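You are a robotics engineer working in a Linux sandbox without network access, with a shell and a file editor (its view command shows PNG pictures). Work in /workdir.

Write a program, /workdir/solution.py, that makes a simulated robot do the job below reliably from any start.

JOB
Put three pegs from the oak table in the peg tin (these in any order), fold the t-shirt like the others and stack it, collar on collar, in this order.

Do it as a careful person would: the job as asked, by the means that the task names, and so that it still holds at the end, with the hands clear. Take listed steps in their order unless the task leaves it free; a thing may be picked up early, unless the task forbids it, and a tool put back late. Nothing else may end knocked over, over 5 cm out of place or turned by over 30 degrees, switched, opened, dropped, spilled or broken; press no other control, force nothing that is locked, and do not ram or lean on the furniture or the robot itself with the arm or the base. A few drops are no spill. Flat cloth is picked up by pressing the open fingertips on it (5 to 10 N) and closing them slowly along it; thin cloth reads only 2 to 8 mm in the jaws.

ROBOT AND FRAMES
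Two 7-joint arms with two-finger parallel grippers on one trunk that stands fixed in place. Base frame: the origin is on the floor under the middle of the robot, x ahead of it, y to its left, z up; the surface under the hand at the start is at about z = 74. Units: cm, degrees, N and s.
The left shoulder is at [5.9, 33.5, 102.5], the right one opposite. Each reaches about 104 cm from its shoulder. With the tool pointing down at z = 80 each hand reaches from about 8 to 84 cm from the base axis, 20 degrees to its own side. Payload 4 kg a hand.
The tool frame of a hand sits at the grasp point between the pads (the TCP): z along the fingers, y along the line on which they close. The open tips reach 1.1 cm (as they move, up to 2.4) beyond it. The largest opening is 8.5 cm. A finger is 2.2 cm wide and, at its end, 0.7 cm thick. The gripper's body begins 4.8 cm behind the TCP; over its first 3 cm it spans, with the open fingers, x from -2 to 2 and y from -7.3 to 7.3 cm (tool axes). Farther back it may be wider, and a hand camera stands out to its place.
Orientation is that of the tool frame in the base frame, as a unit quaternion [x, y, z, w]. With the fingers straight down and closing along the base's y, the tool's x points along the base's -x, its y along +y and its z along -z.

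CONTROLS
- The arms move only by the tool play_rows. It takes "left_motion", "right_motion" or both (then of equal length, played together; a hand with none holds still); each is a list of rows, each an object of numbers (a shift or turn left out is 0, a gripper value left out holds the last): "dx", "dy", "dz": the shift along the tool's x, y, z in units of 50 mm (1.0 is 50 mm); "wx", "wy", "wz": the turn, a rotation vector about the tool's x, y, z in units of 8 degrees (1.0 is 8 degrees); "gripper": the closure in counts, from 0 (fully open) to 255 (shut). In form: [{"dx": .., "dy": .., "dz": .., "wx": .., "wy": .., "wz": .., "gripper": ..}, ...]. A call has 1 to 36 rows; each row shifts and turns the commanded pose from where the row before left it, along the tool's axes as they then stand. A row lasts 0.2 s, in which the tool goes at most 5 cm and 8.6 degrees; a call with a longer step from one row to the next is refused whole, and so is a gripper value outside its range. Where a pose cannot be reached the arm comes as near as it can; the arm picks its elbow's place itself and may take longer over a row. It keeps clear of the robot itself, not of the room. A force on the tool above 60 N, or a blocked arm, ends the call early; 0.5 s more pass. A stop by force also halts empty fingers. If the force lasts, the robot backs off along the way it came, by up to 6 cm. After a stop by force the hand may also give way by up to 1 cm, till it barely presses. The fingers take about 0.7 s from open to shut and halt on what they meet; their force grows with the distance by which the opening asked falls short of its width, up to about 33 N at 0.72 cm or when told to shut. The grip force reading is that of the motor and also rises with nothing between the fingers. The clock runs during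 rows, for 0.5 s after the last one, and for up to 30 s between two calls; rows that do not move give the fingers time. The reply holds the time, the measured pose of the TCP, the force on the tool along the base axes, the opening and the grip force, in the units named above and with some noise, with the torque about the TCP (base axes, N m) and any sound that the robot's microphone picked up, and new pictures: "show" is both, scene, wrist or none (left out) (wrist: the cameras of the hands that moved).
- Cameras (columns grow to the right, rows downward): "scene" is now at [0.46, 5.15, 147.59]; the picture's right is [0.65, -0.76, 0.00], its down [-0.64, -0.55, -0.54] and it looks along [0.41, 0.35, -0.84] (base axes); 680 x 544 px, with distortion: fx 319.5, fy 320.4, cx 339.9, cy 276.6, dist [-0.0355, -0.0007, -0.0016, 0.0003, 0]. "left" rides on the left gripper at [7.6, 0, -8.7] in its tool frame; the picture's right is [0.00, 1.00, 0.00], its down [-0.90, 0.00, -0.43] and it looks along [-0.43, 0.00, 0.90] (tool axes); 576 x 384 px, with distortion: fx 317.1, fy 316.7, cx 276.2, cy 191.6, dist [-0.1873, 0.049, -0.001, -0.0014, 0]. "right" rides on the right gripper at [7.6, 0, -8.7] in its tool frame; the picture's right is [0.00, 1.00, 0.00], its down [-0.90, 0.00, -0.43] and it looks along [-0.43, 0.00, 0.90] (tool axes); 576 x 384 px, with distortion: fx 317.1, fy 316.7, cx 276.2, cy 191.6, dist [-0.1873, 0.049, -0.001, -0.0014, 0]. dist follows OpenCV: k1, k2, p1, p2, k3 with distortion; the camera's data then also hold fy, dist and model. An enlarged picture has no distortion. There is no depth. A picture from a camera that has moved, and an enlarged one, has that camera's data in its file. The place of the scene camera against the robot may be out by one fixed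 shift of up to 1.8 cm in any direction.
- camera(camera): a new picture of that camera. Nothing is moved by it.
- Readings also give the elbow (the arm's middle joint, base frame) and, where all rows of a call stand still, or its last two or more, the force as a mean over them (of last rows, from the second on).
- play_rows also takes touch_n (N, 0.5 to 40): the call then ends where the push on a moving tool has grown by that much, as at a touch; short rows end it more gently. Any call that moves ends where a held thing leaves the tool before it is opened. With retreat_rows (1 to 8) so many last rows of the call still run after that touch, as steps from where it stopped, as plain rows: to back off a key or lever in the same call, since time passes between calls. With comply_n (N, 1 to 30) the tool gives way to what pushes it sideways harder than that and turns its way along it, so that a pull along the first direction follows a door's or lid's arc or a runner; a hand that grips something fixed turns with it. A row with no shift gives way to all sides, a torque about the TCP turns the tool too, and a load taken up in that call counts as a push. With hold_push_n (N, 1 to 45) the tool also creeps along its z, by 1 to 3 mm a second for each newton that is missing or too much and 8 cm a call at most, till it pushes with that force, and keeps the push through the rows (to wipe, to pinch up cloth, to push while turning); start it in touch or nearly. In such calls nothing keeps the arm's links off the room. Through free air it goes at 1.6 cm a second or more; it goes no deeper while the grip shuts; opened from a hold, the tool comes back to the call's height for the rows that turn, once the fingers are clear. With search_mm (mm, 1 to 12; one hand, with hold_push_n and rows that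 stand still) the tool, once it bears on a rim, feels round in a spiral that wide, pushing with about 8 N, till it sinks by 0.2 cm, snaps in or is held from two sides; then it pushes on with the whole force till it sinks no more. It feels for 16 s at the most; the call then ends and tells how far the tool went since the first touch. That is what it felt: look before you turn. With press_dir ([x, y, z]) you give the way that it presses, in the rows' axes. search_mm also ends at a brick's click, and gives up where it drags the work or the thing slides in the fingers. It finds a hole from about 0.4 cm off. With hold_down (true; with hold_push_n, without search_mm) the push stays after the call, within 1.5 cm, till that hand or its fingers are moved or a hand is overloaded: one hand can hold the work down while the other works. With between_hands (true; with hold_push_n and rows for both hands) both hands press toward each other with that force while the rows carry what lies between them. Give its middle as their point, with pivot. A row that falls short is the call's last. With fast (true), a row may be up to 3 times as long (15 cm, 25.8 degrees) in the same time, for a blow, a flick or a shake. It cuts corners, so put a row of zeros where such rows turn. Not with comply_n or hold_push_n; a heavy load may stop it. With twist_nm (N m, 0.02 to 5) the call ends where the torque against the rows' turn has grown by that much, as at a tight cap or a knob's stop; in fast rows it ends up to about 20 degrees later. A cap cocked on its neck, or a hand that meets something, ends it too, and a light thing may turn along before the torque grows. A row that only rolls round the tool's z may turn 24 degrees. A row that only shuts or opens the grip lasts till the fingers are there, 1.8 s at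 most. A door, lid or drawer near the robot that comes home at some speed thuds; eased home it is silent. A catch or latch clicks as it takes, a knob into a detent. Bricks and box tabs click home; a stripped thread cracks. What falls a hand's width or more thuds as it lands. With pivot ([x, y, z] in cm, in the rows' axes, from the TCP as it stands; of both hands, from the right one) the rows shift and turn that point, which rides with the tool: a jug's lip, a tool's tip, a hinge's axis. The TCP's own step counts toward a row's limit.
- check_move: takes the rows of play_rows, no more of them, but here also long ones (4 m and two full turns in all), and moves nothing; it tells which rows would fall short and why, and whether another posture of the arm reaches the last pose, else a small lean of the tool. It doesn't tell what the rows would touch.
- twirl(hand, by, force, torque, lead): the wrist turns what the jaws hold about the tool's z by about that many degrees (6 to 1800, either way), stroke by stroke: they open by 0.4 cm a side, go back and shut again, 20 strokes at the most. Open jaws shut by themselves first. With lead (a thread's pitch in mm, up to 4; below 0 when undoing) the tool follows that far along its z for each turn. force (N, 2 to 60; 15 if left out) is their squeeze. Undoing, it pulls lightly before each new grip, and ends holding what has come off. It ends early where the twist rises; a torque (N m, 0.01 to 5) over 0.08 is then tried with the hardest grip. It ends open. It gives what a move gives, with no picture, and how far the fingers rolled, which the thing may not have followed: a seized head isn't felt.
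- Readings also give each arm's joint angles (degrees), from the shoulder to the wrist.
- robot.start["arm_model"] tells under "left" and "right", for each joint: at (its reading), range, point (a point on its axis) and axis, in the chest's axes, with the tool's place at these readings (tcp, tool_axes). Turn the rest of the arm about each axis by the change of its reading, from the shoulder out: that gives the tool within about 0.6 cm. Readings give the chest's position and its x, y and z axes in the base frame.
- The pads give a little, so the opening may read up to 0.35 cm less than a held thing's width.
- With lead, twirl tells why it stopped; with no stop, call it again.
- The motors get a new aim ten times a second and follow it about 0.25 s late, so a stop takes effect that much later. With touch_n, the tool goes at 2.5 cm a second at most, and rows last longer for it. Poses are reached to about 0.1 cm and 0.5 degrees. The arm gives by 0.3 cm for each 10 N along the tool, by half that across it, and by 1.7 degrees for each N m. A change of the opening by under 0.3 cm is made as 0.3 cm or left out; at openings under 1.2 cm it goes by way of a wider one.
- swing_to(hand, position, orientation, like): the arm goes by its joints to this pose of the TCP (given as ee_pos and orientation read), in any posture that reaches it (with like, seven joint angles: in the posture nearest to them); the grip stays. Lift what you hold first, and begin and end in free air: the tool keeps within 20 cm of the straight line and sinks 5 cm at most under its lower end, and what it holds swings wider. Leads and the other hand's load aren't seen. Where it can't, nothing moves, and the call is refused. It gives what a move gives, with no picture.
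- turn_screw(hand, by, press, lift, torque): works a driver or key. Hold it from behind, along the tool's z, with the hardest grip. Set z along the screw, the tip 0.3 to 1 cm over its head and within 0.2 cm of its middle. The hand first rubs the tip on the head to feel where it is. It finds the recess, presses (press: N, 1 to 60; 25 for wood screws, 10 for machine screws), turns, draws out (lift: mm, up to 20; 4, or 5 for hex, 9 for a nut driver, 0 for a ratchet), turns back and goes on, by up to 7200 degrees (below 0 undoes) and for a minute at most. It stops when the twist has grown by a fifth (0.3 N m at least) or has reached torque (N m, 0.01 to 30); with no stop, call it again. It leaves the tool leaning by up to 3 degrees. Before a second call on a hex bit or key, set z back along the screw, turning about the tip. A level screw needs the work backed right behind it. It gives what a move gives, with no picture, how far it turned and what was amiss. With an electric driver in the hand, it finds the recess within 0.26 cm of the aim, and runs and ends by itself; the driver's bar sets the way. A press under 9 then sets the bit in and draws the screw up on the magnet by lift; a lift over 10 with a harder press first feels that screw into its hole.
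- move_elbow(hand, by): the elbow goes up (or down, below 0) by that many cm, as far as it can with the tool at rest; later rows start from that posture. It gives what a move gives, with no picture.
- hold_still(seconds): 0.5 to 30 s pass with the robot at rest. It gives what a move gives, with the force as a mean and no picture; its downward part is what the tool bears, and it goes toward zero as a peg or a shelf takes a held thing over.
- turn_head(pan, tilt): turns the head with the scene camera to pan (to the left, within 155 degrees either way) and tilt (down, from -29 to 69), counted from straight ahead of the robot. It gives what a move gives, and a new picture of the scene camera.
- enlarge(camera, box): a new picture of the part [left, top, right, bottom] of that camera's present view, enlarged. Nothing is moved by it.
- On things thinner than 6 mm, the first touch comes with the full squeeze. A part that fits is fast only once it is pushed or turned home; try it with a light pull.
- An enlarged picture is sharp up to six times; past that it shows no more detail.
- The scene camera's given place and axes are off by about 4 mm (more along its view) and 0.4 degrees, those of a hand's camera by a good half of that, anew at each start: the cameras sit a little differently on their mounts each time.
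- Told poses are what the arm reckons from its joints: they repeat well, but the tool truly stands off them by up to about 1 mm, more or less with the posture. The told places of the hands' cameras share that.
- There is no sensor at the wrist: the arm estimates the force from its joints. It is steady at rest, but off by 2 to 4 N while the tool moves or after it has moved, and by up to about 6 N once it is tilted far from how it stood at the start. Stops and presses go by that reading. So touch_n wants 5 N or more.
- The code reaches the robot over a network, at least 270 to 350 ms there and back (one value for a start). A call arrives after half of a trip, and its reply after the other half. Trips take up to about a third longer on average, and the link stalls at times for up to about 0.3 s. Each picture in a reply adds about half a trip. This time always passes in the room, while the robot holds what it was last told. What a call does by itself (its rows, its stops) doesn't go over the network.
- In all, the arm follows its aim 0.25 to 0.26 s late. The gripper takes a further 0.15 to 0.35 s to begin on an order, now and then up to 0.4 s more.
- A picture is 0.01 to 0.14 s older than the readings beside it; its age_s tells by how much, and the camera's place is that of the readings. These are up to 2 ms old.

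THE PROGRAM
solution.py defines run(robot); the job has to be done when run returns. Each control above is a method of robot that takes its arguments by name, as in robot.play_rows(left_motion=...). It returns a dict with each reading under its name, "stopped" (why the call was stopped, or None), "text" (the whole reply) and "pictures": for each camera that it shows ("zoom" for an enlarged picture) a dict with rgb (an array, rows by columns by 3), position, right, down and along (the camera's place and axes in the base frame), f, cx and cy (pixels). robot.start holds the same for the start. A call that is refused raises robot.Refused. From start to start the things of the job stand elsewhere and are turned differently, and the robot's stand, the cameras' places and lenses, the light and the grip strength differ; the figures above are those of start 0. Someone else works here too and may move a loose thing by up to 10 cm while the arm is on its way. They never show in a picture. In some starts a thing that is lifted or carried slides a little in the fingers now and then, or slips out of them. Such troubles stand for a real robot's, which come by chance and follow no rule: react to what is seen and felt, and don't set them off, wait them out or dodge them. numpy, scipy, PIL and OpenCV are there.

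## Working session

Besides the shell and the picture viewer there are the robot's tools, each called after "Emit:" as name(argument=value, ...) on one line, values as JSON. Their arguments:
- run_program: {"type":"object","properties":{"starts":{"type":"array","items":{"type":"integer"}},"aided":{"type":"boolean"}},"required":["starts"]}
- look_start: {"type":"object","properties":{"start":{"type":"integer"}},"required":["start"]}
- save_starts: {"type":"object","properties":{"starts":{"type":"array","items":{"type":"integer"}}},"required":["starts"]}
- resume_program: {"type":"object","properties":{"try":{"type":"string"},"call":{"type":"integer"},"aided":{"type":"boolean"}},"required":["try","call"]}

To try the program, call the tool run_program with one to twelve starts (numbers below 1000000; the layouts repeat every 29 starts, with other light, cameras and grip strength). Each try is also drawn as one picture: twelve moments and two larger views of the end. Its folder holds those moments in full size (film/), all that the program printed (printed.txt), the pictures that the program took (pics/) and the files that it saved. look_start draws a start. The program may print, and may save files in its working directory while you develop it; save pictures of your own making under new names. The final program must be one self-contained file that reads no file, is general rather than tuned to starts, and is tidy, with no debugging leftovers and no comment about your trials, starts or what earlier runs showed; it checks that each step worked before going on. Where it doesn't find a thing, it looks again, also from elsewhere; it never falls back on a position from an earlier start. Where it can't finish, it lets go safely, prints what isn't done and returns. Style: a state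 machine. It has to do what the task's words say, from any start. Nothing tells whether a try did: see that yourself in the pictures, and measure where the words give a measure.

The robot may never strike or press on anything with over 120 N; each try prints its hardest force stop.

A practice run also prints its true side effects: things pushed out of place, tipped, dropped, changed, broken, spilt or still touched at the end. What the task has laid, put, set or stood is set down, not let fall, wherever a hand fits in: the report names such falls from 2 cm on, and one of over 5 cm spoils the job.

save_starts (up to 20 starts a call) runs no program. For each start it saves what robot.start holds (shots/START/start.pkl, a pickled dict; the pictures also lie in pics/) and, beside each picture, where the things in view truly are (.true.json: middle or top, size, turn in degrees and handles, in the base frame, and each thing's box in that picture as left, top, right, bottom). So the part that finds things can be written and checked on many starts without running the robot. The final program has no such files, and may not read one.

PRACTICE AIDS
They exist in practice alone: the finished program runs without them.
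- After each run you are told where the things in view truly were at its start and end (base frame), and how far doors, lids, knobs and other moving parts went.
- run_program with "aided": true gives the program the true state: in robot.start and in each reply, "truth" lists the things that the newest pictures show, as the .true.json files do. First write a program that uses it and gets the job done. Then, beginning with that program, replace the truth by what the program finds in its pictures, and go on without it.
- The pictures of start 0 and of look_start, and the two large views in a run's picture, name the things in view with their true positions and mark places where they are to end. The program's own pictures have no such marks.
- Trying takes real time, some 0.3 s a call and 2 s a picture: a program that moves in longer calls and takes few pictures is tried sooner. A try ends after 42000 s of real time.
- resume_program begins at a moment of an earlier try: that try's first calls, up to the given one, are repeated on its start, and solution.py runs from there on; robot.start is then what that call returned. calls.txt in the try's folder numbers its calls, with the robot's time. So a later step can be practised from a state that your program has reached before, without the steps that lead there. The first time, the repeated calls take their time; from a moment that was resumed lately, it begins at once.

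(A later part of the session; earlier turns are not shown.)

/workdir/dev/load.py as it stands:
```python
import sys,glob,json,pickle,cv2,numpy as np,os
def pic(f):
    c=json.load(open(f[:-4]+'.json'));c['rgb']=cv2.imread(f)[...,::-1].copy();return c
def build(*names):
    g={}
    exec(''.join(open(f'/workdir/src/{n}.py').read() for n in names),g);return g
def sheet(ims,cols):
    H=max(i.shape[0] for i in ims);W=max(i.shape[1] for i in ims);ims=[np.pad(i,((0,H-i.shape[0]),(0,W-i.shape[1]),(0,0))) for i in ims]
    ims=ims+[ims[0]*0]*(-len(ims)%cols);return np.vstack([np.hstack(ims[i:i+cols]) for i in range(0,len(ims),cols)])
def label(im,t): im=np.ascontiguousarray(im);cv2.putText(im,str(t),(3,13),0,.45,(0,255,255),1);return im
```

View /workdir/tmp/a.png

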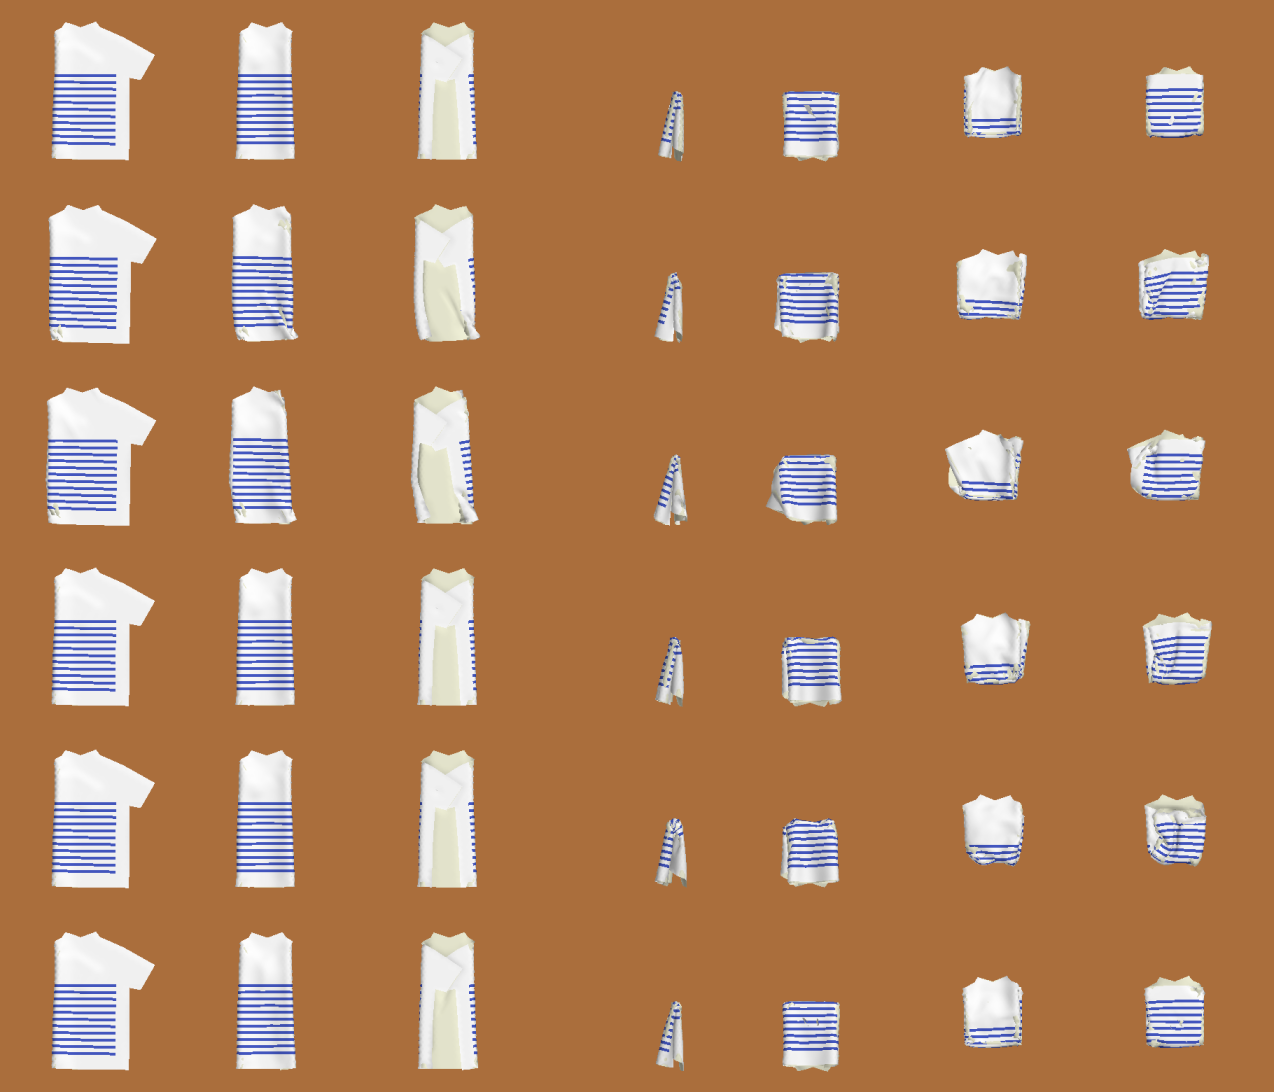

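View /workdir/tmp/b.png

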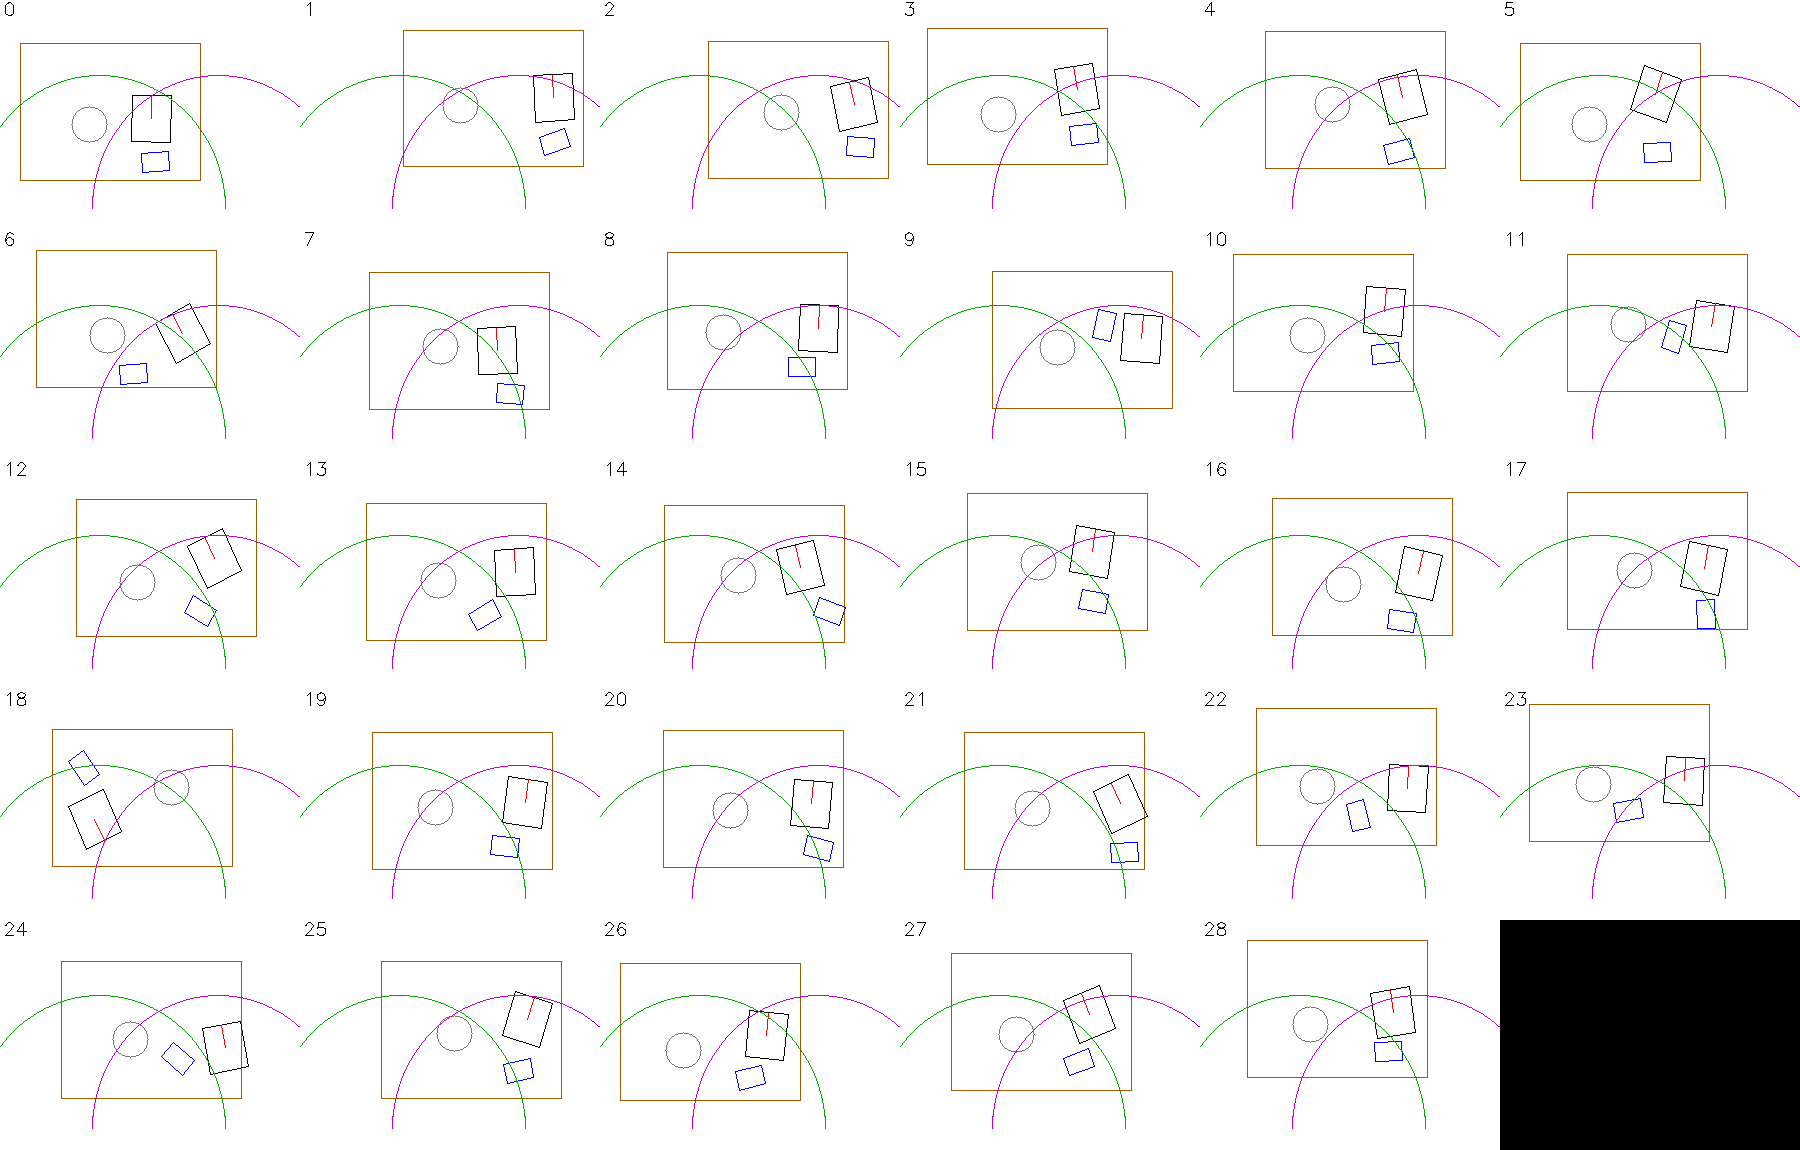

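```bash
cd /workdir && cat src/view.py && cat dev/t_tip.py && ls dev runs
```

```text
# ---------------------------------------------------------------- pictures

CELL = 0.25  # the side of one cell of the plan view
PLAN = np.stack(np.meshgrid(np.arange(12.0, 120.0, CELL), np.arange(-90.0, 100.0, CELL), indexing="ij"), axis=-1)


def sample(field, xy):
    """The values of a plan-view field at places on the table."""
    index = np.rint((np.asarray(xy)[..., :2] - PLAN[0, 0]) / CELL).astype(int)
    return field[np.clip(index[..., 0], 0, len(PLAN) - 1), np.clip(index[..., 1], 0, PLAN.shape[1] - 1)]


def filled(polygon):
    """The plan-view mask of a polygon."""
    corners = np.rint((np.asarray(polygon)[:, 1::-1] - PLAN[0, 0, ::-1]) / CELL).astype(np.int32)
    return cv2.fillPoly(np.zeros(PLAN.shape[:2], np.uint8), [corners], 1) > 0


def depth(mask):
    """How far inside the mask each cell lies; negative outside."""
    inside, outside = (cv2.distanceTransform(part.astype(np.uint8), cv2.DIST_L2, 5) for part in (mask, ~mask))
    return np.where(mask, inside - 0.5, 0.5 - outside) * CELL


def opened(mask, radius):
    return depth(depth(mask) > radius) > -radius


def closed(mask, radius):
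    return ~opened(~mask, radius)


def pieces(mask, least_area):
    """The connected parts of a mask, the largest first."""
    labels, _ = ndimage.label(mask)
    areas = np.bincount(labels.ravel())[1:] * CELL ** 2
    return [labels == index + 1 for index in np.argsort(-areas) if areas[index] >= least_area]


def outline(mask):
    """The outer edge of a mask as a ring of places."""
    contours, _ = cv2.findContours(mask.astype(np.uint8), cv2.RETR_EXTERNAL, cv2.CHAIN_APPROX_NONE)
    ring = max(contours, key=len)[:, 0, ::-1] * CELL + PLAN[0, 0]
    return ndimage.gaussian_filter1d(ring, 1.5, axis=0, mode="wrap")


def placed(points, origin, angle):
    """Points given in a frame whose first axis has this bearing, as places on the table."""
    points, axis = np.asarray(points, float), heading(angle)
    return origin + points[..., :1] * axis + points[..., 1:] * across(axis)


def rectangle(centre, angle, size):
    return placed(np.array([[1, 1], [-1, 1], [-1, -1], [1, -1]]) * np.asarray(size) / 2, centre, angle)


class View:
    """A picture with the place of its camera."""

    def __init__(self, picture, correction=0.0):
        self.rgb = np.asarray(picture["rgb"])
        self.position = np.asarray(picture["position"], float) + correction
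        self.axes = np.array([picture["right"], picture["down"], picture["along"]], float)
        self.focal = np.array([picture["f"], picture.get("fy") or picture["f"]])
        self.centre = np.array([picture["cx"], picture["cy"]])
        self.lens = picture.get("dist") or [0.0] * 5

    def pixels(self, points):
        local = (np.asarray(points, float) - self.position) @ self.axes.T
        x, y = np.moveaxis(local[..., :2] / np.maximum(local[..., 2:], 1e-3), -1, 0)
        k1, k2, p1, p2, _ = self.lens
        square = np.minimum(x * x + y * y, 2.5)
        gain = 1 + k1 * square + k2 * square ** 2
        bent = np.stack([x * gain + 2 * p1 * x * y + p2 * (square + 2 * x * x),
                         y * gain + 2 * p2 * x * y + p1 * (square + 2 * y * y)], axis=-1)
        return self.centre + self.focal * bent

    def plan(self, height):
        """The picture as seen from straight above at a height over the table; black where nothing is seen."""
        pixels = np.clip(self.pixels(above(PLAN, height)), -9, 9000).astype(np.float32)
        return cv2.remap(self.rgb, pixels, None, cv2.INTER_LINEAR).astype(np.float32)
from load import *
globals().update(build('arms','view'))
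ims=[]
for s in(19,20,16,21,17,7):
    for f in sorted(glob.glob(f'runs/008_start{s}/st*.pkl')):
        d=pickle.load(open(f,'rb'));P=d['pictures']
        if 'scene' in P and len(P)==2:
            h=[k for k in P if k!='scene'][0];R=Rotation.from_quat(d[h+'_orientation']);tip=d[h+'_ee_pos']+R.apply([0,0,2.2]);v=View(P['scene']);p=v.pixels(tip).astype(int)
            im=cv2.resize(np.pad(v.rgb,((40,40),(40,40),(0,0)))[p[1]:p[1]+80,p[0]:p[0]+80,::-1],None,fx=3,fy=3,interpolation=cv2.INTER_CUBIC)
            for y in(-2.6,2.6): cv2.circle(im,tuple(((v.pixels(tip+R.apply([0,y,0]))-p+40.5)*3).astype(int).tolist()),2,(0,255,0),-1)
            ims.append(label(im,s))
cv2.imwrite('tmp/a.png',sheet(ims,7))
ims=[]
for f in [glob.glob(f'runs/008_start{s}/pics/*zoom.png')[2] for s in(19,20,16,21,17,7)]+[sorted(glob.glob(d+'/pics/*scene.png'))[-1] for d in glob.glob('runs/005*')]:
    t=View(pic(f)).plan(.5)[::-1,::-1];c=np.log((t[...,2]+3)/(t[...,0]+3));im=cv2.applyColorMap(np.clip((c+1.5)*140,0,255).astype('u1'),cv2.COLORMAP_TURBO);ims.append(label(cv2.resize(im,None,fx=.55,fy=.55,interpolation=cv2.INTER_AREA),f[5:16]))
cv2.imwrite('tmp/b.png',sheet(ims,4))
dev:
balls.npy
balls.py
balls2.py
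balls_all.npy
cal.py
cloth.py
dry.py
exp2.py
fake.py
grid.py
jit.py
kin.py
lay.py
lib0.py
load.py
mk.sh
mont.py
rec1.py
short.py
t_tip.py
tops.py
trace.py

runs:
003_start0
004_start20
005_start0
005_start1
005_start18
005_start2
005_start22
005_start23
005_start24
005_start26
005_start3
005_start5
005_start6
005_start9
006_start13
006_start14
006_start17
006_start19
006_start20
006_start7
007_start16
007_start17
007_start19
007_start20
007_start21
007_start7
008_start16
008_start17
008_start19
008_start20
008_start21
008_start7
```

```bash
cd /workdir && cat src/arms.py
```

```text
"""Put three pegs in the peg tin, then fold the t-shirt and stack it on the pile."""
from collections import namedtuple

import cv2
import numpy as np
from scipy import ndimage, optimize
from scipy.spatial.transform import Rotation

HANDS = ("left", "right")
SIDE = {"left": 1, "right": -1}
SHOULDER = {hand: np.array([6.0, 33.0 * SIDE[hand], 102.5]) for hand in HANDS}
UPPER_ARM, FOREARM, HAND_LENGTH = 42.1, 31.4, 33.35
FINGER = 2.4  # from the TCP to the ends of the shut fingers
TABLE = 74.0
UP = np.array([0.0, 0.0, 1.0])


# ---------------------------------------------------------------- geometry

def unit(vector):
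    vector = np.asarray(vector, float)
    return vector / (np.linalg.norm(vector, axis=-1, keepdims=True) + 1e-9)


def length(vector):
    return np.linalg.norm(vector, axis=-1)


def heading(degrees):
    return np.stack([np.cos(np.radians(degrees)), np.sin(np.radians(degrees))], axis=-1)


def bearing(vector):
    vector = np.asarray(vector, float)
    return np.degrees(np.arctan2(vector[..., 1], vector[..., 0]))


def wrap(degrees, period=360.0):
    return (degrees + period / 2) % period - period / 2


def across(vector):
    """The vector turned a quarter turn to the left."""
    return np.stack([-vector[..., 1], vector[..., 0]], axis=-1)


def above(xy, height):
    """The point at a height over the table."""
    xy = np.asarray(xy, float)[..., :2]
    return np.concatenate([xy, np.broadcast_to(TABLE + np.asarray(height, float), xy.shape[:-1])[..., None]], axis=-1)


def tool_axes(yaw, lean=0.0):
    """Fingers down with the camera toward yaw, then leant that way about the line they close on."""
    return Rotation.from_euler("ZY", [yaw, -lean], degrees=True) * Rotation.from_quat([1, 0, 0, 0])


LEANS = np.array(sorted(np.arange(-40.0, 88.0), key=abs))


def leans_that_reach(hand, tips, swerve=0.0):
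    """For each fingertip place, which of LEANS the arm can hold there.

    The tool leans in the direction that lies `swerve` degrees off the way out from the shoulder.
    """
    offset = np.asarray(tips, float) - SHOULDER[hand]
    out, rise = length(offset[..., :2])[..., None], offset[..., 2:]
    lean, swerve = np.radians(LEANS), np.radians(swerve)
    back = HAND_LENGTH * np.sin(lean)
    wrist_out = np.hypot(out - back * np.cos(swerve), back * np.sin(swerve))
    wrist_rise = rise + HAND_LENGTH * np.cos(lean)
    span = np.hypot(wrist_out, wrist_rise)
    bend = np.arccos(np.clip((FOREARM ** 2 + span ** 2 - UPPER_ARM ** 2) / (2 * FOREARM * span), -1, 1))
    wrist_bend = np.pi - lean * np.cos(swerve) - np.arctan2(wrist_out, wrist_rise) - bend
    flattest = 53.0 + 4.0 * (rise + SHOULDER[hand][2] - TABLE)
    return (span > 31.0) & (span < 69.5) & (wrist_bend < np.radians(105)) & (LEANS <= flattest) & (back < out - 8)


def least(leans):
    return np.where(leans.any(axis=-1), LEANS[leans.argmax(axis=-1)], np.nan)


def least_lean(hand, tips, swerve=0.0):
    """The least lean with which a hand reaches each fingertip place, or NaN."""
    return least(leans_that_reach(hand, tips, swerve))


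def outward(hand, tip):
    return bearing(np.asarray(tip)[..., :2] - SHOULDER[hand][:2])


def easy_axes(hand, tips):
    """The tool's axes with the whole arm in one upright plane."""
    lean = np.nan_to_num(least_lean(hand, tips), nan=55.0)
    if lean.ndim:
        lean = ndimage.uniform_filter1d(np.pad(lean, 3, "reflect", reflect_type="odd"), 7)[3:-3]
    angles = np.stack([outward(hand, tips), -lean], axis=-1)
    return Rotation.from_euler("ZY", angles, degrees=True) * Rotation.from_quat([1, 0, 0, 0])


def jaw_axes(hand, tip, closing):
    """The tool's axes for fingers that close along a bearing, or None where that is out of reach."""
    swerve = wrap(closing + 90 - outward(hand, tip), 180)
    lean = least_lean(hand, tip, swerve)
    return None if np.isnan(lean) else tool_axes(outward(hand, tip) + swerve, lean)


# ---------------------------------------------------------------- arms

Way = namedtuple("Way", "tip axes opening", defaults=(None, None))


class Trouble(Exception):
    """A step did not go as it should."""


class Arms:
    """Moves the fingertips through waypoints and keeps the newest readings."""

    def __init__(self, robot):
        self.robot = robot
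        self.now = dict(robot.start)

    def call(self, control, **arguments):
        try:
            reply = getattr(self.robot, control)(**arguments)
        except self.robot.Refused as refusal:
            raise Trouble(f"{control} was refused: {refusal}") from refusal
        self.now.update(reply)
        return reply

    def axes(self, hand):
        return Rotation.from_quat(self.now[hand + "_orientation"])

    def tip(self, hand):
        return self.now[hand + "_ee_pos"] + self.axes(hand).apply(FINGER * UP)

    def opening(self, hand):
        return self.now[hand + "_opening"]

    def rows(self, ways, pace=1.0):
        """Rows that take the hands through their waypoints in step with each other."""
        poses = {hand: [(self.tip(hand), self.axes(hand), None)] for hand in ways}
        share = np.linspace(0, 1, 61)
        for leg in range(max(map(len, ways.values()))):
            legs, effort = {}, np.full(len(share) - 1, 1e-6)
            for hand, waypoints in ways.items():
                way = waypoints[min(leg, len(waypoints) - 1)]
                tip, axes, _ = poses[hand][-1]
                tips = tip + share[:, None] * (way.tip - tip)
                easy = easy_axes(hand, tips)
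                first = (easy[0].inv() * axes).as_rotvec()
                last = np.zeros(3) if way.axes is None else (easy[-1].inv() * way.axes).as_rotvec()
                turns = easy * Rotation.from_rotvec(first + share[:, None] * (last - first))
                shift = length(np.diff(tips - turns.apply(FINGER * UP), axis=0)) / 4.6
                turn = np.degrees((turns[:-1].inv() * turns[1:]).magnitude()) / 7.6
                effort = np.maximum(effort, np.maximum(shift / pace, turn / max(pace, 1.0)))
                legs[hand] = tips, turns, way.opening
            done = np.concatenate([[0], np.cumsum(effort)])
            for at in np.interp(np.linspace(0, done[-1], int(done[-1]) + 2)[1:], done, np.arange(len(share))):
                index = min(int(at), len(share) - 2)
                for hand, (tips, turns, opening) in legs.items():
                    step = (turns[index].inv() * turns[index + 1]).as_rotvec() * (at - index)
                    tip = tips[index] + (tips[index + 1] - tips[index]) * (at - index)
                    poses[hand].append((tip, turns[index] * Rotation.from_rotvec(step), opening))
        return {hand + "_motion": [self.row(*pair) for pair in zip(path, path[1:])] for hand, path in poses.items()}

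    @staticmethod
    def row(start, end):
        (tip, axes, _), (next_tip, next_axes, opening) = start, end
        shift = axes.inv().apply(next_tip - next_axes.apply(FINGER * UP) - tip) + FINGER * UP
        turn = (axes.inv() * next_axes).as_rotvec(degrees=True)
        row = dict(zip(("dx", "dy", "dz", "wx", "wy", "wz"), np.concatenate([shift / 5, turn / 8]).tolist()))
        if opening is not None:
            row["gripper"] = float(255 * (1 - opening / 8.5))
        return row

    def move(self, ways, pace=1.0, **options):
        """Play the waypoints. Tells whether a touch ended the move early."""
        motions = self.rows(ways, pace)
        if pace > 1:
            options["fast"] = True
        for first in range(0, len(next(iter(motions.values()))), 36):
            reply = self.call("play_rows", **{key: rows[first:first + 36] for key, rows in motions.items()}, **options)
            if reply["stopped"] and "touch_n" in options:
                return True
            if reply["stopped"] or "out of reach" in reply["text"]:
                raise Trouble(reply["stopped"] or "a hand fell short")
        return False

    def grip(self, hands, opening):
        self.call("play_rows", **{hand + "_motion": [{"gripper": float(255 * (1 - opening / 8.5))}] for hand in hands})

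    def arc(self, hand, tip):
        """Waypoints round the shoulder from where the hand is to a place."""
        ends = np.array([self.tip(hand), tip])
        angles, radii = outward(hand, ends), length(ends[:, :2] - SHOULDER[hand][:2])
        ways = []
        for share in (1 / 3, 2 / 3, 1):
            angle, radius, z = (a + (b - a) * share for a, b in (angles, radii, ends[:, 2]))
            ways.append(Way(np.append(SHOULDER[hand][:2] + radius * heading(angle), z)))
        return ways

    @staticmethod
    def parking(hand):
        return above(SHOULDER[hand][:2] + 46 * heading(72 * SIDE[hand]), 30)

    def reset(self, hand):
        """Swing to the parking place with the elbow upright."""
        tip = self.parking(hand)
        axes = easy_axes(hand, tip)
        self.call("swing_to", hand=hand, position=(tip - axes.apply(FINGER * UP)).tolist(),
                  orientation=axes.as_quat().tolist(), like=[-72, 21, 0, 77, 0, 82, 0])

    def park(self, hands=HANDS):
        """Raise the hands and take them out to the sides, clear of the head's view."""
        away = [hand for hand in hands if length(self.tip(hand) - self.parking(hand)) > 2]
        if away:
            self.move({hand: [Way(above(self.tip(hand), max(self.tip(hand)[2] - TABLE, 14)))] for hand in away}, 1.5)
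            self.move({hand: self.arc(hand, self.parking(hand)) for hand in away}, 1.5)
        for hand in hands:
            if abs(self.now[hand + "_joint angles"][2]) > 30:
                self.reset(hand)
```

```bash
cd /workdir && cat dev/exp2.py && cat dev/trace.py && cat dev/load.py
```

```text
import sys
def V(*a): return np.array(a,float)
class Exp(Arms):
    def thing(s,n): return [t for t in s.now['truth'] if t['name']==n]
    def K(s): t=s.thing('white t-shirt')[0];return {**{i+1:V(*p[:2]) for i,p in enumerate(t['own_corners'])},'n':V(*t['neck'][:2]),'c':V(*t['centre'][:2])}
    def say(s,tag):
        t=s.thing('white t-shirt')[0];K=s.K()
        log('  SHIRT',tag,t['own_corners'],t['neck'],'open',t['lies_open'],'top',t['top_z'],' '.join(f'{a}{b}={length(K[a]-K[b]):.1f}' for a,b in((1,2),(3,4),(1,4),(2,3),(2,4),(1,3))),[(k,v) for k,v in t.items() if k not in('own_corners','neck','lies_open','top_z','name','centre','box')])
    def look(s,tag):
        s.park();s.call('camera',camera='scene');s.say(tag)
        s.pic=s.call('enlarge',camera='scene',box=[150,110,530,414])['pictures']['zoom']
    def pinch(s,spots,axes={},w=None,base=0):
        w=w or s.o['w']
        s.move({h:[x._replace(opening=w) for x in s.arc(h,above(p,base+16))] for h,p in spots.items()},1.5)
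        s.move({h:[Way(above(p,base+9),axes.get(h)),Way(above(p,base+2.2),axes.get(h))] for h,p in spots.items()})
        s.move({h:[Way(above(p,base-.3),axes.get(h))] for h,p in spots.items()},.2,touch_n=6)
        n=s.o['n'];rows=[{}]*(3 if len(spots)>1 else 1)+[{'gripper':float(255*(1-x/8.5)),'dx':.002*(-1)**i} for i,x in enumerate(np.linspace(w,0,n+1)[1:])]+[{'dx':.002},{'dx':-.002}]
        s.call('play_rows',hold_push_n=7,**{h+'_motion':rows for h in spots})
        return all(s.opening(h)>.08 for h in spots)
    def grab(s,spots,**k):
        for i in range(2):
            if s.pinch(spots,**k): return
            log('MISS');s.let_go({h:[] for h in spots});s.o=dict(s.o,n=6,w=4.5);s.look('miss')
        raise Trouble('no cloth')
    def let_go(s,ways,pace=1.,**k):
        W={}
        for h,w in ways.items():
            e=w[-1] if w else Way(s.tip(h),s.axes(h));ax=e.axes or easy_axes(h,e.tip)
            W[h]=w+[Way(e.tip+UP*.05*i,e.axes,3.5) for i in range(1,6)]+[Way(e.tip+UP*3.5,e.axes),Way(e.tip+UP*8,e.axes)]
        s.move(W,pace,**k)
    def lay(s,ends,way,drop,drag,pace=1.,first=()):
        s.let_go({h:[f[h] for f in first]+[Way(above(e-way*(drop+drag),drop+2)),Way(above(e-way*drag*.6,3)),Way(above(e,.8))] for h,e in ends.items()},pace)
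    def hoist(s,mid,d,H,stretch=True):
        at=lambda d:{h:[Way(above(mid+V(0,SIDE[h]*d/2),H))] for h in HANDS}
        s.move({h:[Way(above(s.tip(h),10))]+at(d)[h] for h in HANDS},1.5)
        if stretch:
            s.move(at(min(62,d+22)),.3,touch_n=5,show='scene');d=length(s.tip('left')-s.tip('right'));s.say(f'taut {d:.1f}');d-=s.o['slack']
        return d
    def inset(s,i,by=2.2):
        K=s.K();return K[i]+unit(K['c']-K[i])*by
    def pair(s,a,b):
        P=sorted([s.inset(a),s.inset(b)],key=lambda p:-bearing(p));s.grab(dict(zip(HANDS,P)));return length(P[0]-P[1])
    def striped(s):
        if not s.pic: return s.robot.striped()
        K=s.K();c=s.pic;P=above(K['c']+np.mgrid[-13:13:.3,-13:13:.3].reshape(2,-1).T,.5)-c['position'];w=P@c['along']
        px=c['rgb'][np.clip(c['cy']+c['f']*(P@c['down'])/w,0,543).astype(int),np.clip(c['cx']+c['f']*(P@c['right'])/w,0,679).astype(int)].astype(float)
        b=(px[:,2]>px[:,0]*1.12).mean();log('blue',b);return b>.03
    def frame(s):
        K=s.K();o=(K[1]+K[2])/2;u=unit(K[1]-K[2]);v=across(u);v=v*np.sign(v@(K[3]+K[4]-2*o));return o,u,v
    def nearest(s,*ps): return min(HANDS,key=lambda h:max(length(p-SHOULDER[h][:2]) for p in ps))
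    def over(s,moves,rise=.55,axes={},end=1.6):
        s.grab({h:p for h,(p,q) in moves.items()},axes=axes)
        s.let_go({h:[Way(above(p+(q-p)*f,z*(rise*length(q-p)/2)+1+(end-1)*f)) for f,z in((.12,.5),(.33,.92),(.55,1),(.8,.62),(1,0))] for h,(p,q) in moves.items()})
    def wrists(s,c):
        s.move({h:s.arc(h,above(c+V(-8,SIDE[h]*13),36)) for h in HANDS},1.5)
        s.move({h:[Way(s.tip(h),tool_axes(outward(h,s.tip(h)),max(25,least_lean(h,s.tip(h)))),0)] for h in HANDS},show='wrist')
    def plan(s,p,yaw,q,qyaw,cap):
        C=[]
        for h in HANDS:
            sq=wrap(qyaw-outward(h,q),180);mq=leans_that_reach(h,above(q,.3),sq)&leans_that_reach(h,above(q,12),sq)&(abs(LEANS)<=cap)
            for sl in(0,15,-15,30,-30,40,-40):
                sp=wrap(yaw+sl-outward(h,p),180);l=least(mq&leans_that_reach(h,above(p,.3),sp)&leans_that_reach(h,above(p,10),sp))
                if not np.isnan(l): C.append((abs(l)+abs(sl)*1.5+.01*length(p-SHOULDER[h][:2]),h,tool_axes(outward(h,p)+sp,l),tool_axes(outward(h,q)+sq,l),sl))
        return min(C,key=lambda c:c[0]) if C else None
    def pegs(s):
        k=0;last=None
        for it in range(8):
            s.call('camera',camera='scene');tin=s.thing('dolly tin')[0];out=lambda:[t for t in s.thing('peg') if length(V(*t['centre'][:2])-tin['top'][:2])>7]
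            if not out(): return
            peg=out()[0];p=V(*peg['centre'][:2])
            def mk():
                q=V(*tin['top'][:2])+(-1.4,1.4,0)[k%3]*heading(tin['yaw']+90);P=s.plan(p,peg['yaw'],q,tin['yaw'],25)
                return (P,q,1) if P else (s.plan(p,peg['yaw'],V(36,5),0,50),V(36,5),0)
            P,q,home=mk();h=P[1]
            s.move({h:[x._replace(opening=4.5) for x in s.arc(h,above(p,17))]},1.5,show='both')
            peg=min(out(),key=lambda t:length(V(*t['centre'][:2])-p))
            if length(V(*peg['centre'][:2])-p)>1: log('peg moved');s.park();continue
            _,h,A,B,sl=P
            s.move({h:[Way(above(p,9),A,4.5+abs(sl)/20),Way(above(p,.3+abs(A.apply(UP)[:2]).max()*1.1),A)]});s.grip([h],0)
            s.move({h:[Way(above(p,10),A),Way(above((p+q)/2,15)),Way(above(q,12),B)]},show='wrist');s.move({h:[Way(above(q,3.5),B)]});s.move({h:[Way(above(q,-.2),B)]},.15,touch_n=6);s.grip([h],2.6)
            s.move({h:[Way(above(q,12),B)]});s.park();k+=home
OPT={53.8:dict(deep=2,w=4.,n=4,slack=3,side='sh',half='collar',carry=1,pace=1.),
     52.4:dict(deep=6,w=3.,n=2,slack=2,side='hs',half='hem',carry=1,pace=1.),
     50.5:dict(deep=2,w=4.,n=1,slack=3,side='two',half='collar',carry=2,pace=1.6),
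     53.3:dict(deep=2,w=3.,n=4,slack=2,side='mid',half='hem',carry=2,pace=1.),
     57.8:dict(deep=6,w=4.,n=2,slack=3,side='two',half='hem',carry=1,pace=1.6),
     54.7:dict(deep=8,w=3.5,n=3,slack=2,side='sh',half='collar',carry=2,pace=1.)}
def unfold(g,x0,y0):
    X=V(1,0);pace=g.o['pace']
    g.grab({'left':g.inset(4,1.5)})
    g.lay({'left':V(46,y0+25)},V(0,1),52,6,pace,first=[{'left':Way(above(g.tip('left'),25))}]);g.look('A')
    for it in range(5):
        K=g.K();D=lambda a,b:length(K[a]-K[b])
        if D(1,2)>24 and min(D(1,3),D(2,4))>40 and min(D(1,4),D(2,3))>22: break
        if it==4: raise Trouble('not open')
        if it==0: a=4;b=max((2,3),key=lambda i:D(4,i))
        if it==0: pass
        elif min(D(3,1),D(3,2),D(4,1),D(4,2))>3.5 and D(3,4)>25: a,b=3,4
        else: a,b=max(((1,3),(2,4),(1,4),(2,3),(3,4)),key=lambda e:min(D(i,j) for i in e for j in(1,2,3,4) if j!=i))
        if D(a,b)<22: raise Trouble('clump')
        log('PAIR',a,b);d=g.pair(a,b);d=g.hoist(V(x0+7,y0),min(d,46)-2,41)
        g.lay({h:V(x0+50,y0+SIDE[h]*d/2) for h in HANDS},X,37,6,pace);g.look(f'B{a}{b}')
    else: raise Trouble('not open')
    o,u,v=g.frame();S=max(48,length(K[3]-K[4]));Hh=np.clip(v@((K[3]+K[4])/2-o),32,40);log('S,Hh',S,Hh)
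    for it in range(2):
        face=g.striped();o,u,v=g.frame();away=True
        d=g.pair(1,2);d=g.hoist(V(x0+5 if away else x0+55,y0),min(d,26),49)+1.5
        g.lay({h:V(x0+55 if away else x0+5,y0+SIDE[h]*d/2) for h in HANDS},X if away else -X,45,5,pace);g.look('D')
        g.striped();break
    g.wrists(g.K()['c']);g.park()
    for i,sg in((4,1),(3,-1)):
        for it in range(2):
            K=g.K();o,u,v=g.frame();want=o+u*sg*S/2+v*Hh;a=sg*u@(K[i]-o);W=length(K[1]-K[2])/2;z=g.thing('white t-shirt')[0]['own_corners'][i-1][2];log('SLEEVE',i,'off',length(K[i]-want),a,W,z)
            if length(K[i]-want)<4: break
            if a<W+1 and z<74.3 and it==0:
                p=o+u*sg*(W-1)+v*(Hh-1);h=g.nearest(p);g.grab({h:p});g.let_go({h:[Way(above(p-u*sg*3,13)),Way(above(p+u*sg*2,11)),Way(above(p-u*sg*1,5)),Way(above(p,1))]});g.look('Eu')
            else:
                ins=unit(o+u*sg*W+v*Hh-K[i])*1.3;p=K[i]+ins;q=want-u*sg*1.3;h=g.nearest(p,q);g.grab({h:p});g.let_go({h:[Way(above((p+q)/2,4)),Way(above(q,1))]});g.look('E');break
def fold(g):
    K=g.K();o,u,v=g.frame();L=v@(K['n']-o)+2;half=10.6;mode=g.o['side'];W=length(K[1]-K[2])/2
    at=lambda a,b:o+u*a+v*b;uv=lambda p:(u@(p-o),v@(p-o))
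    for sg,ih,isl in((1,1,4),(-1,2,3)):
        def mv(p,extra=0): a,b=uv(p);return p,at(sg*(2*half-extra)-a,b)
        K=g.K();hem=lambda:mv(g.K()[ih]-u*sg*1.6+v*2,g.o['deep']);sl=lambda:mv(g.K()[isl]-u*sg*3.5-v*2.5)
        if mode=='two':
            M=sorted([hem(),sl()],key=lambda m:m[0][0]);M=M if uv(K[ih])[0]*u[1]+o[1]>15 else M[::-1]
            try: g.over(dict(zip(HANDS,M)))
            except Trouble as e: log('TWO failed',e);g.let_go({h:[] for h in HANDS});mode='sh'
            g.look('F2')
        if mode!='two':
            for f in {'sh':(sl,hem),'hs':(hem,sl),'mid':(lambda:mv(at(sg*(W-1.6),L*.5),1),sl,hem)}[mode]:
                m=f()
                if length(m[0]-m[1])<3 or (uv(m[0])[0]-uv(m[1])[0])*sg<0: log('skip');continue
                g.over({g.nearest(*m):m});g.look('F')
    g.wrists(g.K()['c']);g.park();K=g.K();bn=uv(K['n'])[1];bh=(uv(K[1])[1]+uv(K[2])[1])/2
    b0,b1=(bn-2.5,bh+2.5) if g.o['half']=='collar' else (bh+2,bn-1.5)
    M=sorted([(at(sg*8.3,b0),at(sg*8.3,b1)) for sg in(1,-1)],key=lambda m:-m[0][1]);g.over(dict(zip(HANDS,M)),.75,end=2.6);g.look('G');g.wrists(g.K()['c']);g.park()
    K=g.K();pile=max(g.thing('folded white t-shirt'),key=lambda t:t['centre'][2]);pv=heading(pile['yaw']+90);pc=V(*pile['centre'][:2])
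    toward=v if g.o['half']=='collar' else -v;grip=at(0,(bn+bh+2)/2)-toward*2.2;end=pc-pv*9.8
    if g.o['carry']==2:
        g.grab({h:grip+across(-v)*SIDE[h]*8 for h in HANDS});E={h:end+across(pv)*SIDE[h]*8 for h in HANDS};g.move({h:[Way(above(g.tip(h),28))] for h in HANDS},show='scene')
        g.let_go({h:[Way(above(e+pv*24,29)),Way(above(e+pv*2,8)),Way(above(e,5.6))] for h,e in E.items()})
    else:
        h='right';yaw=bearing(-v)+90;A=jaw_axes(h,above(grip,0),bearing(v))
        if A is None or A.apply(UP)[2]>-.9: A=easy_axes(h,above(grip,0))
        g.grab({h:grip},axes={h:A},w=5);yaw=bearing(A.apply([1,0,0]));y2=yaw+wrap(bearing(pv)-bearing(-v))
        def W(p,z,y): p=above(p,z);return Way(p,easy_axes(h,p)*Rotation.from_euler('z',-wrap(y-outward(h,p)),degrees=True))
        g.move({h:[W(grip,28,yaw)]},show='scene')
        g.let_go({h:[W(end+pv*24,29,y2),W(end+pv*2,8,y2),W(end,5.6,y2)]})
    g.look('H');g.move({'right':g.arc('right',above(pc-V(8,0),30))},1.5,show='wrist');g.park()
def run(robot):
    g=Exp(robot);c=pickle_start(robot);c=min(OPT,key=lambda k:abs(k-c));g.o=OPT[c];log(g.o)
    try:
        for h in HANDS: g.reset(h)
        g.call('turn_head',pan=5,tilt=55);g.pegs();g.look('start')
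        unfold(g,25. if c==57.8 else 22.,20.);fold(g)
    except Trouble as e:
        log('TROUBLE',e);print(e)
        try: g.let_go({h:[] for h in HANDS});g.look('end')
        except Trouble: pass
def pickle_start(robot): return getattr(robot,'key',None) if type(robot).__name__=='Fake' else [t for t in robot.start['truth'] if t['name']=='white t-shirt'][0]['centre'][0]

# ---- development only: log every call
import time as _time, pickle as _pickle
_LOG=open('log.txt','w');_T0=_time.time();_N=[0]
def log(*a): print(*a,file=_LOG,flush=True)
_plain=Arms.call
def _traced(self,control,**k):
    r=_plain(self,control,**k);_N[0]+=1
    if any(p for p in r.get('pictures',{}).values()): _pickle.dump(dict(self.now,pictures=r['pictures']),open(f'st{_N[0]:03d}.pkl','wb'))
    n=len(k.get('left_motion',k.get('right_motion',[])))
    if 'left_ee_pos' in r:
        log(f"#{_N[0]} {control}{n or ''} {[a for a in k if not a.endswith('motion')] if n else ''} t={r['t']} real={_time.time()-_T0:.0f}",*[f"{h[0]}:{self.tip(h).round(1).tolist()} ln{np.degrees(np.arccos(min(1,-self.axes(h).apply(UP)[2]))):.0f} j3={r[h+'_joint angles'][2]:.0f} F{r[h+'_contact_force']} o{r[h+'_opening']}" for h in HANDS if not n or h+'_motion' in k],(r['stopped'] or '')[:70])
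        ex=[l for l in r['text'].split('\n') if l and not l.startswith(('t:','left_','right_','chest','head','left joints','right joints','stopped in'))]
        if ex: log('    ',ex)
    else: log(f"#{_N[0]} {control}")
    return r
Arms.call=_traced
import sys,glob,json,pickle,cv2,numpy as np,os
def pic(f):
    c=json.load(open(f[:-4]+'.json'));c['rgb']=cv2.imread(f)[...,::-1].copy();return c
def build(*names):
    g={}
    exec(''.join(open(f'/workdir/src/{n}.py').read() for n in names),g);return g
def sheet(ims,cols):
    H=max(i.shape[0] for i in ims);W=max(i.shape[1] for i in ims);ims=[np.pad(i,((0,H-i.shape[0]),(0,W-i.shape[1]),(0,0))) for i in ims]
    ims=ims+[ims[0]*0]*(-len(ims)%cols);return np.vstack([np.hstack(ims[i:i+cols]) for i in range(0,len(ims),cols)])
def label(im,t): im=np.ascontiguousarray(im);cv2.putText(im,str(t),(3,13),0,.45,(0,255,255),1);return im
```

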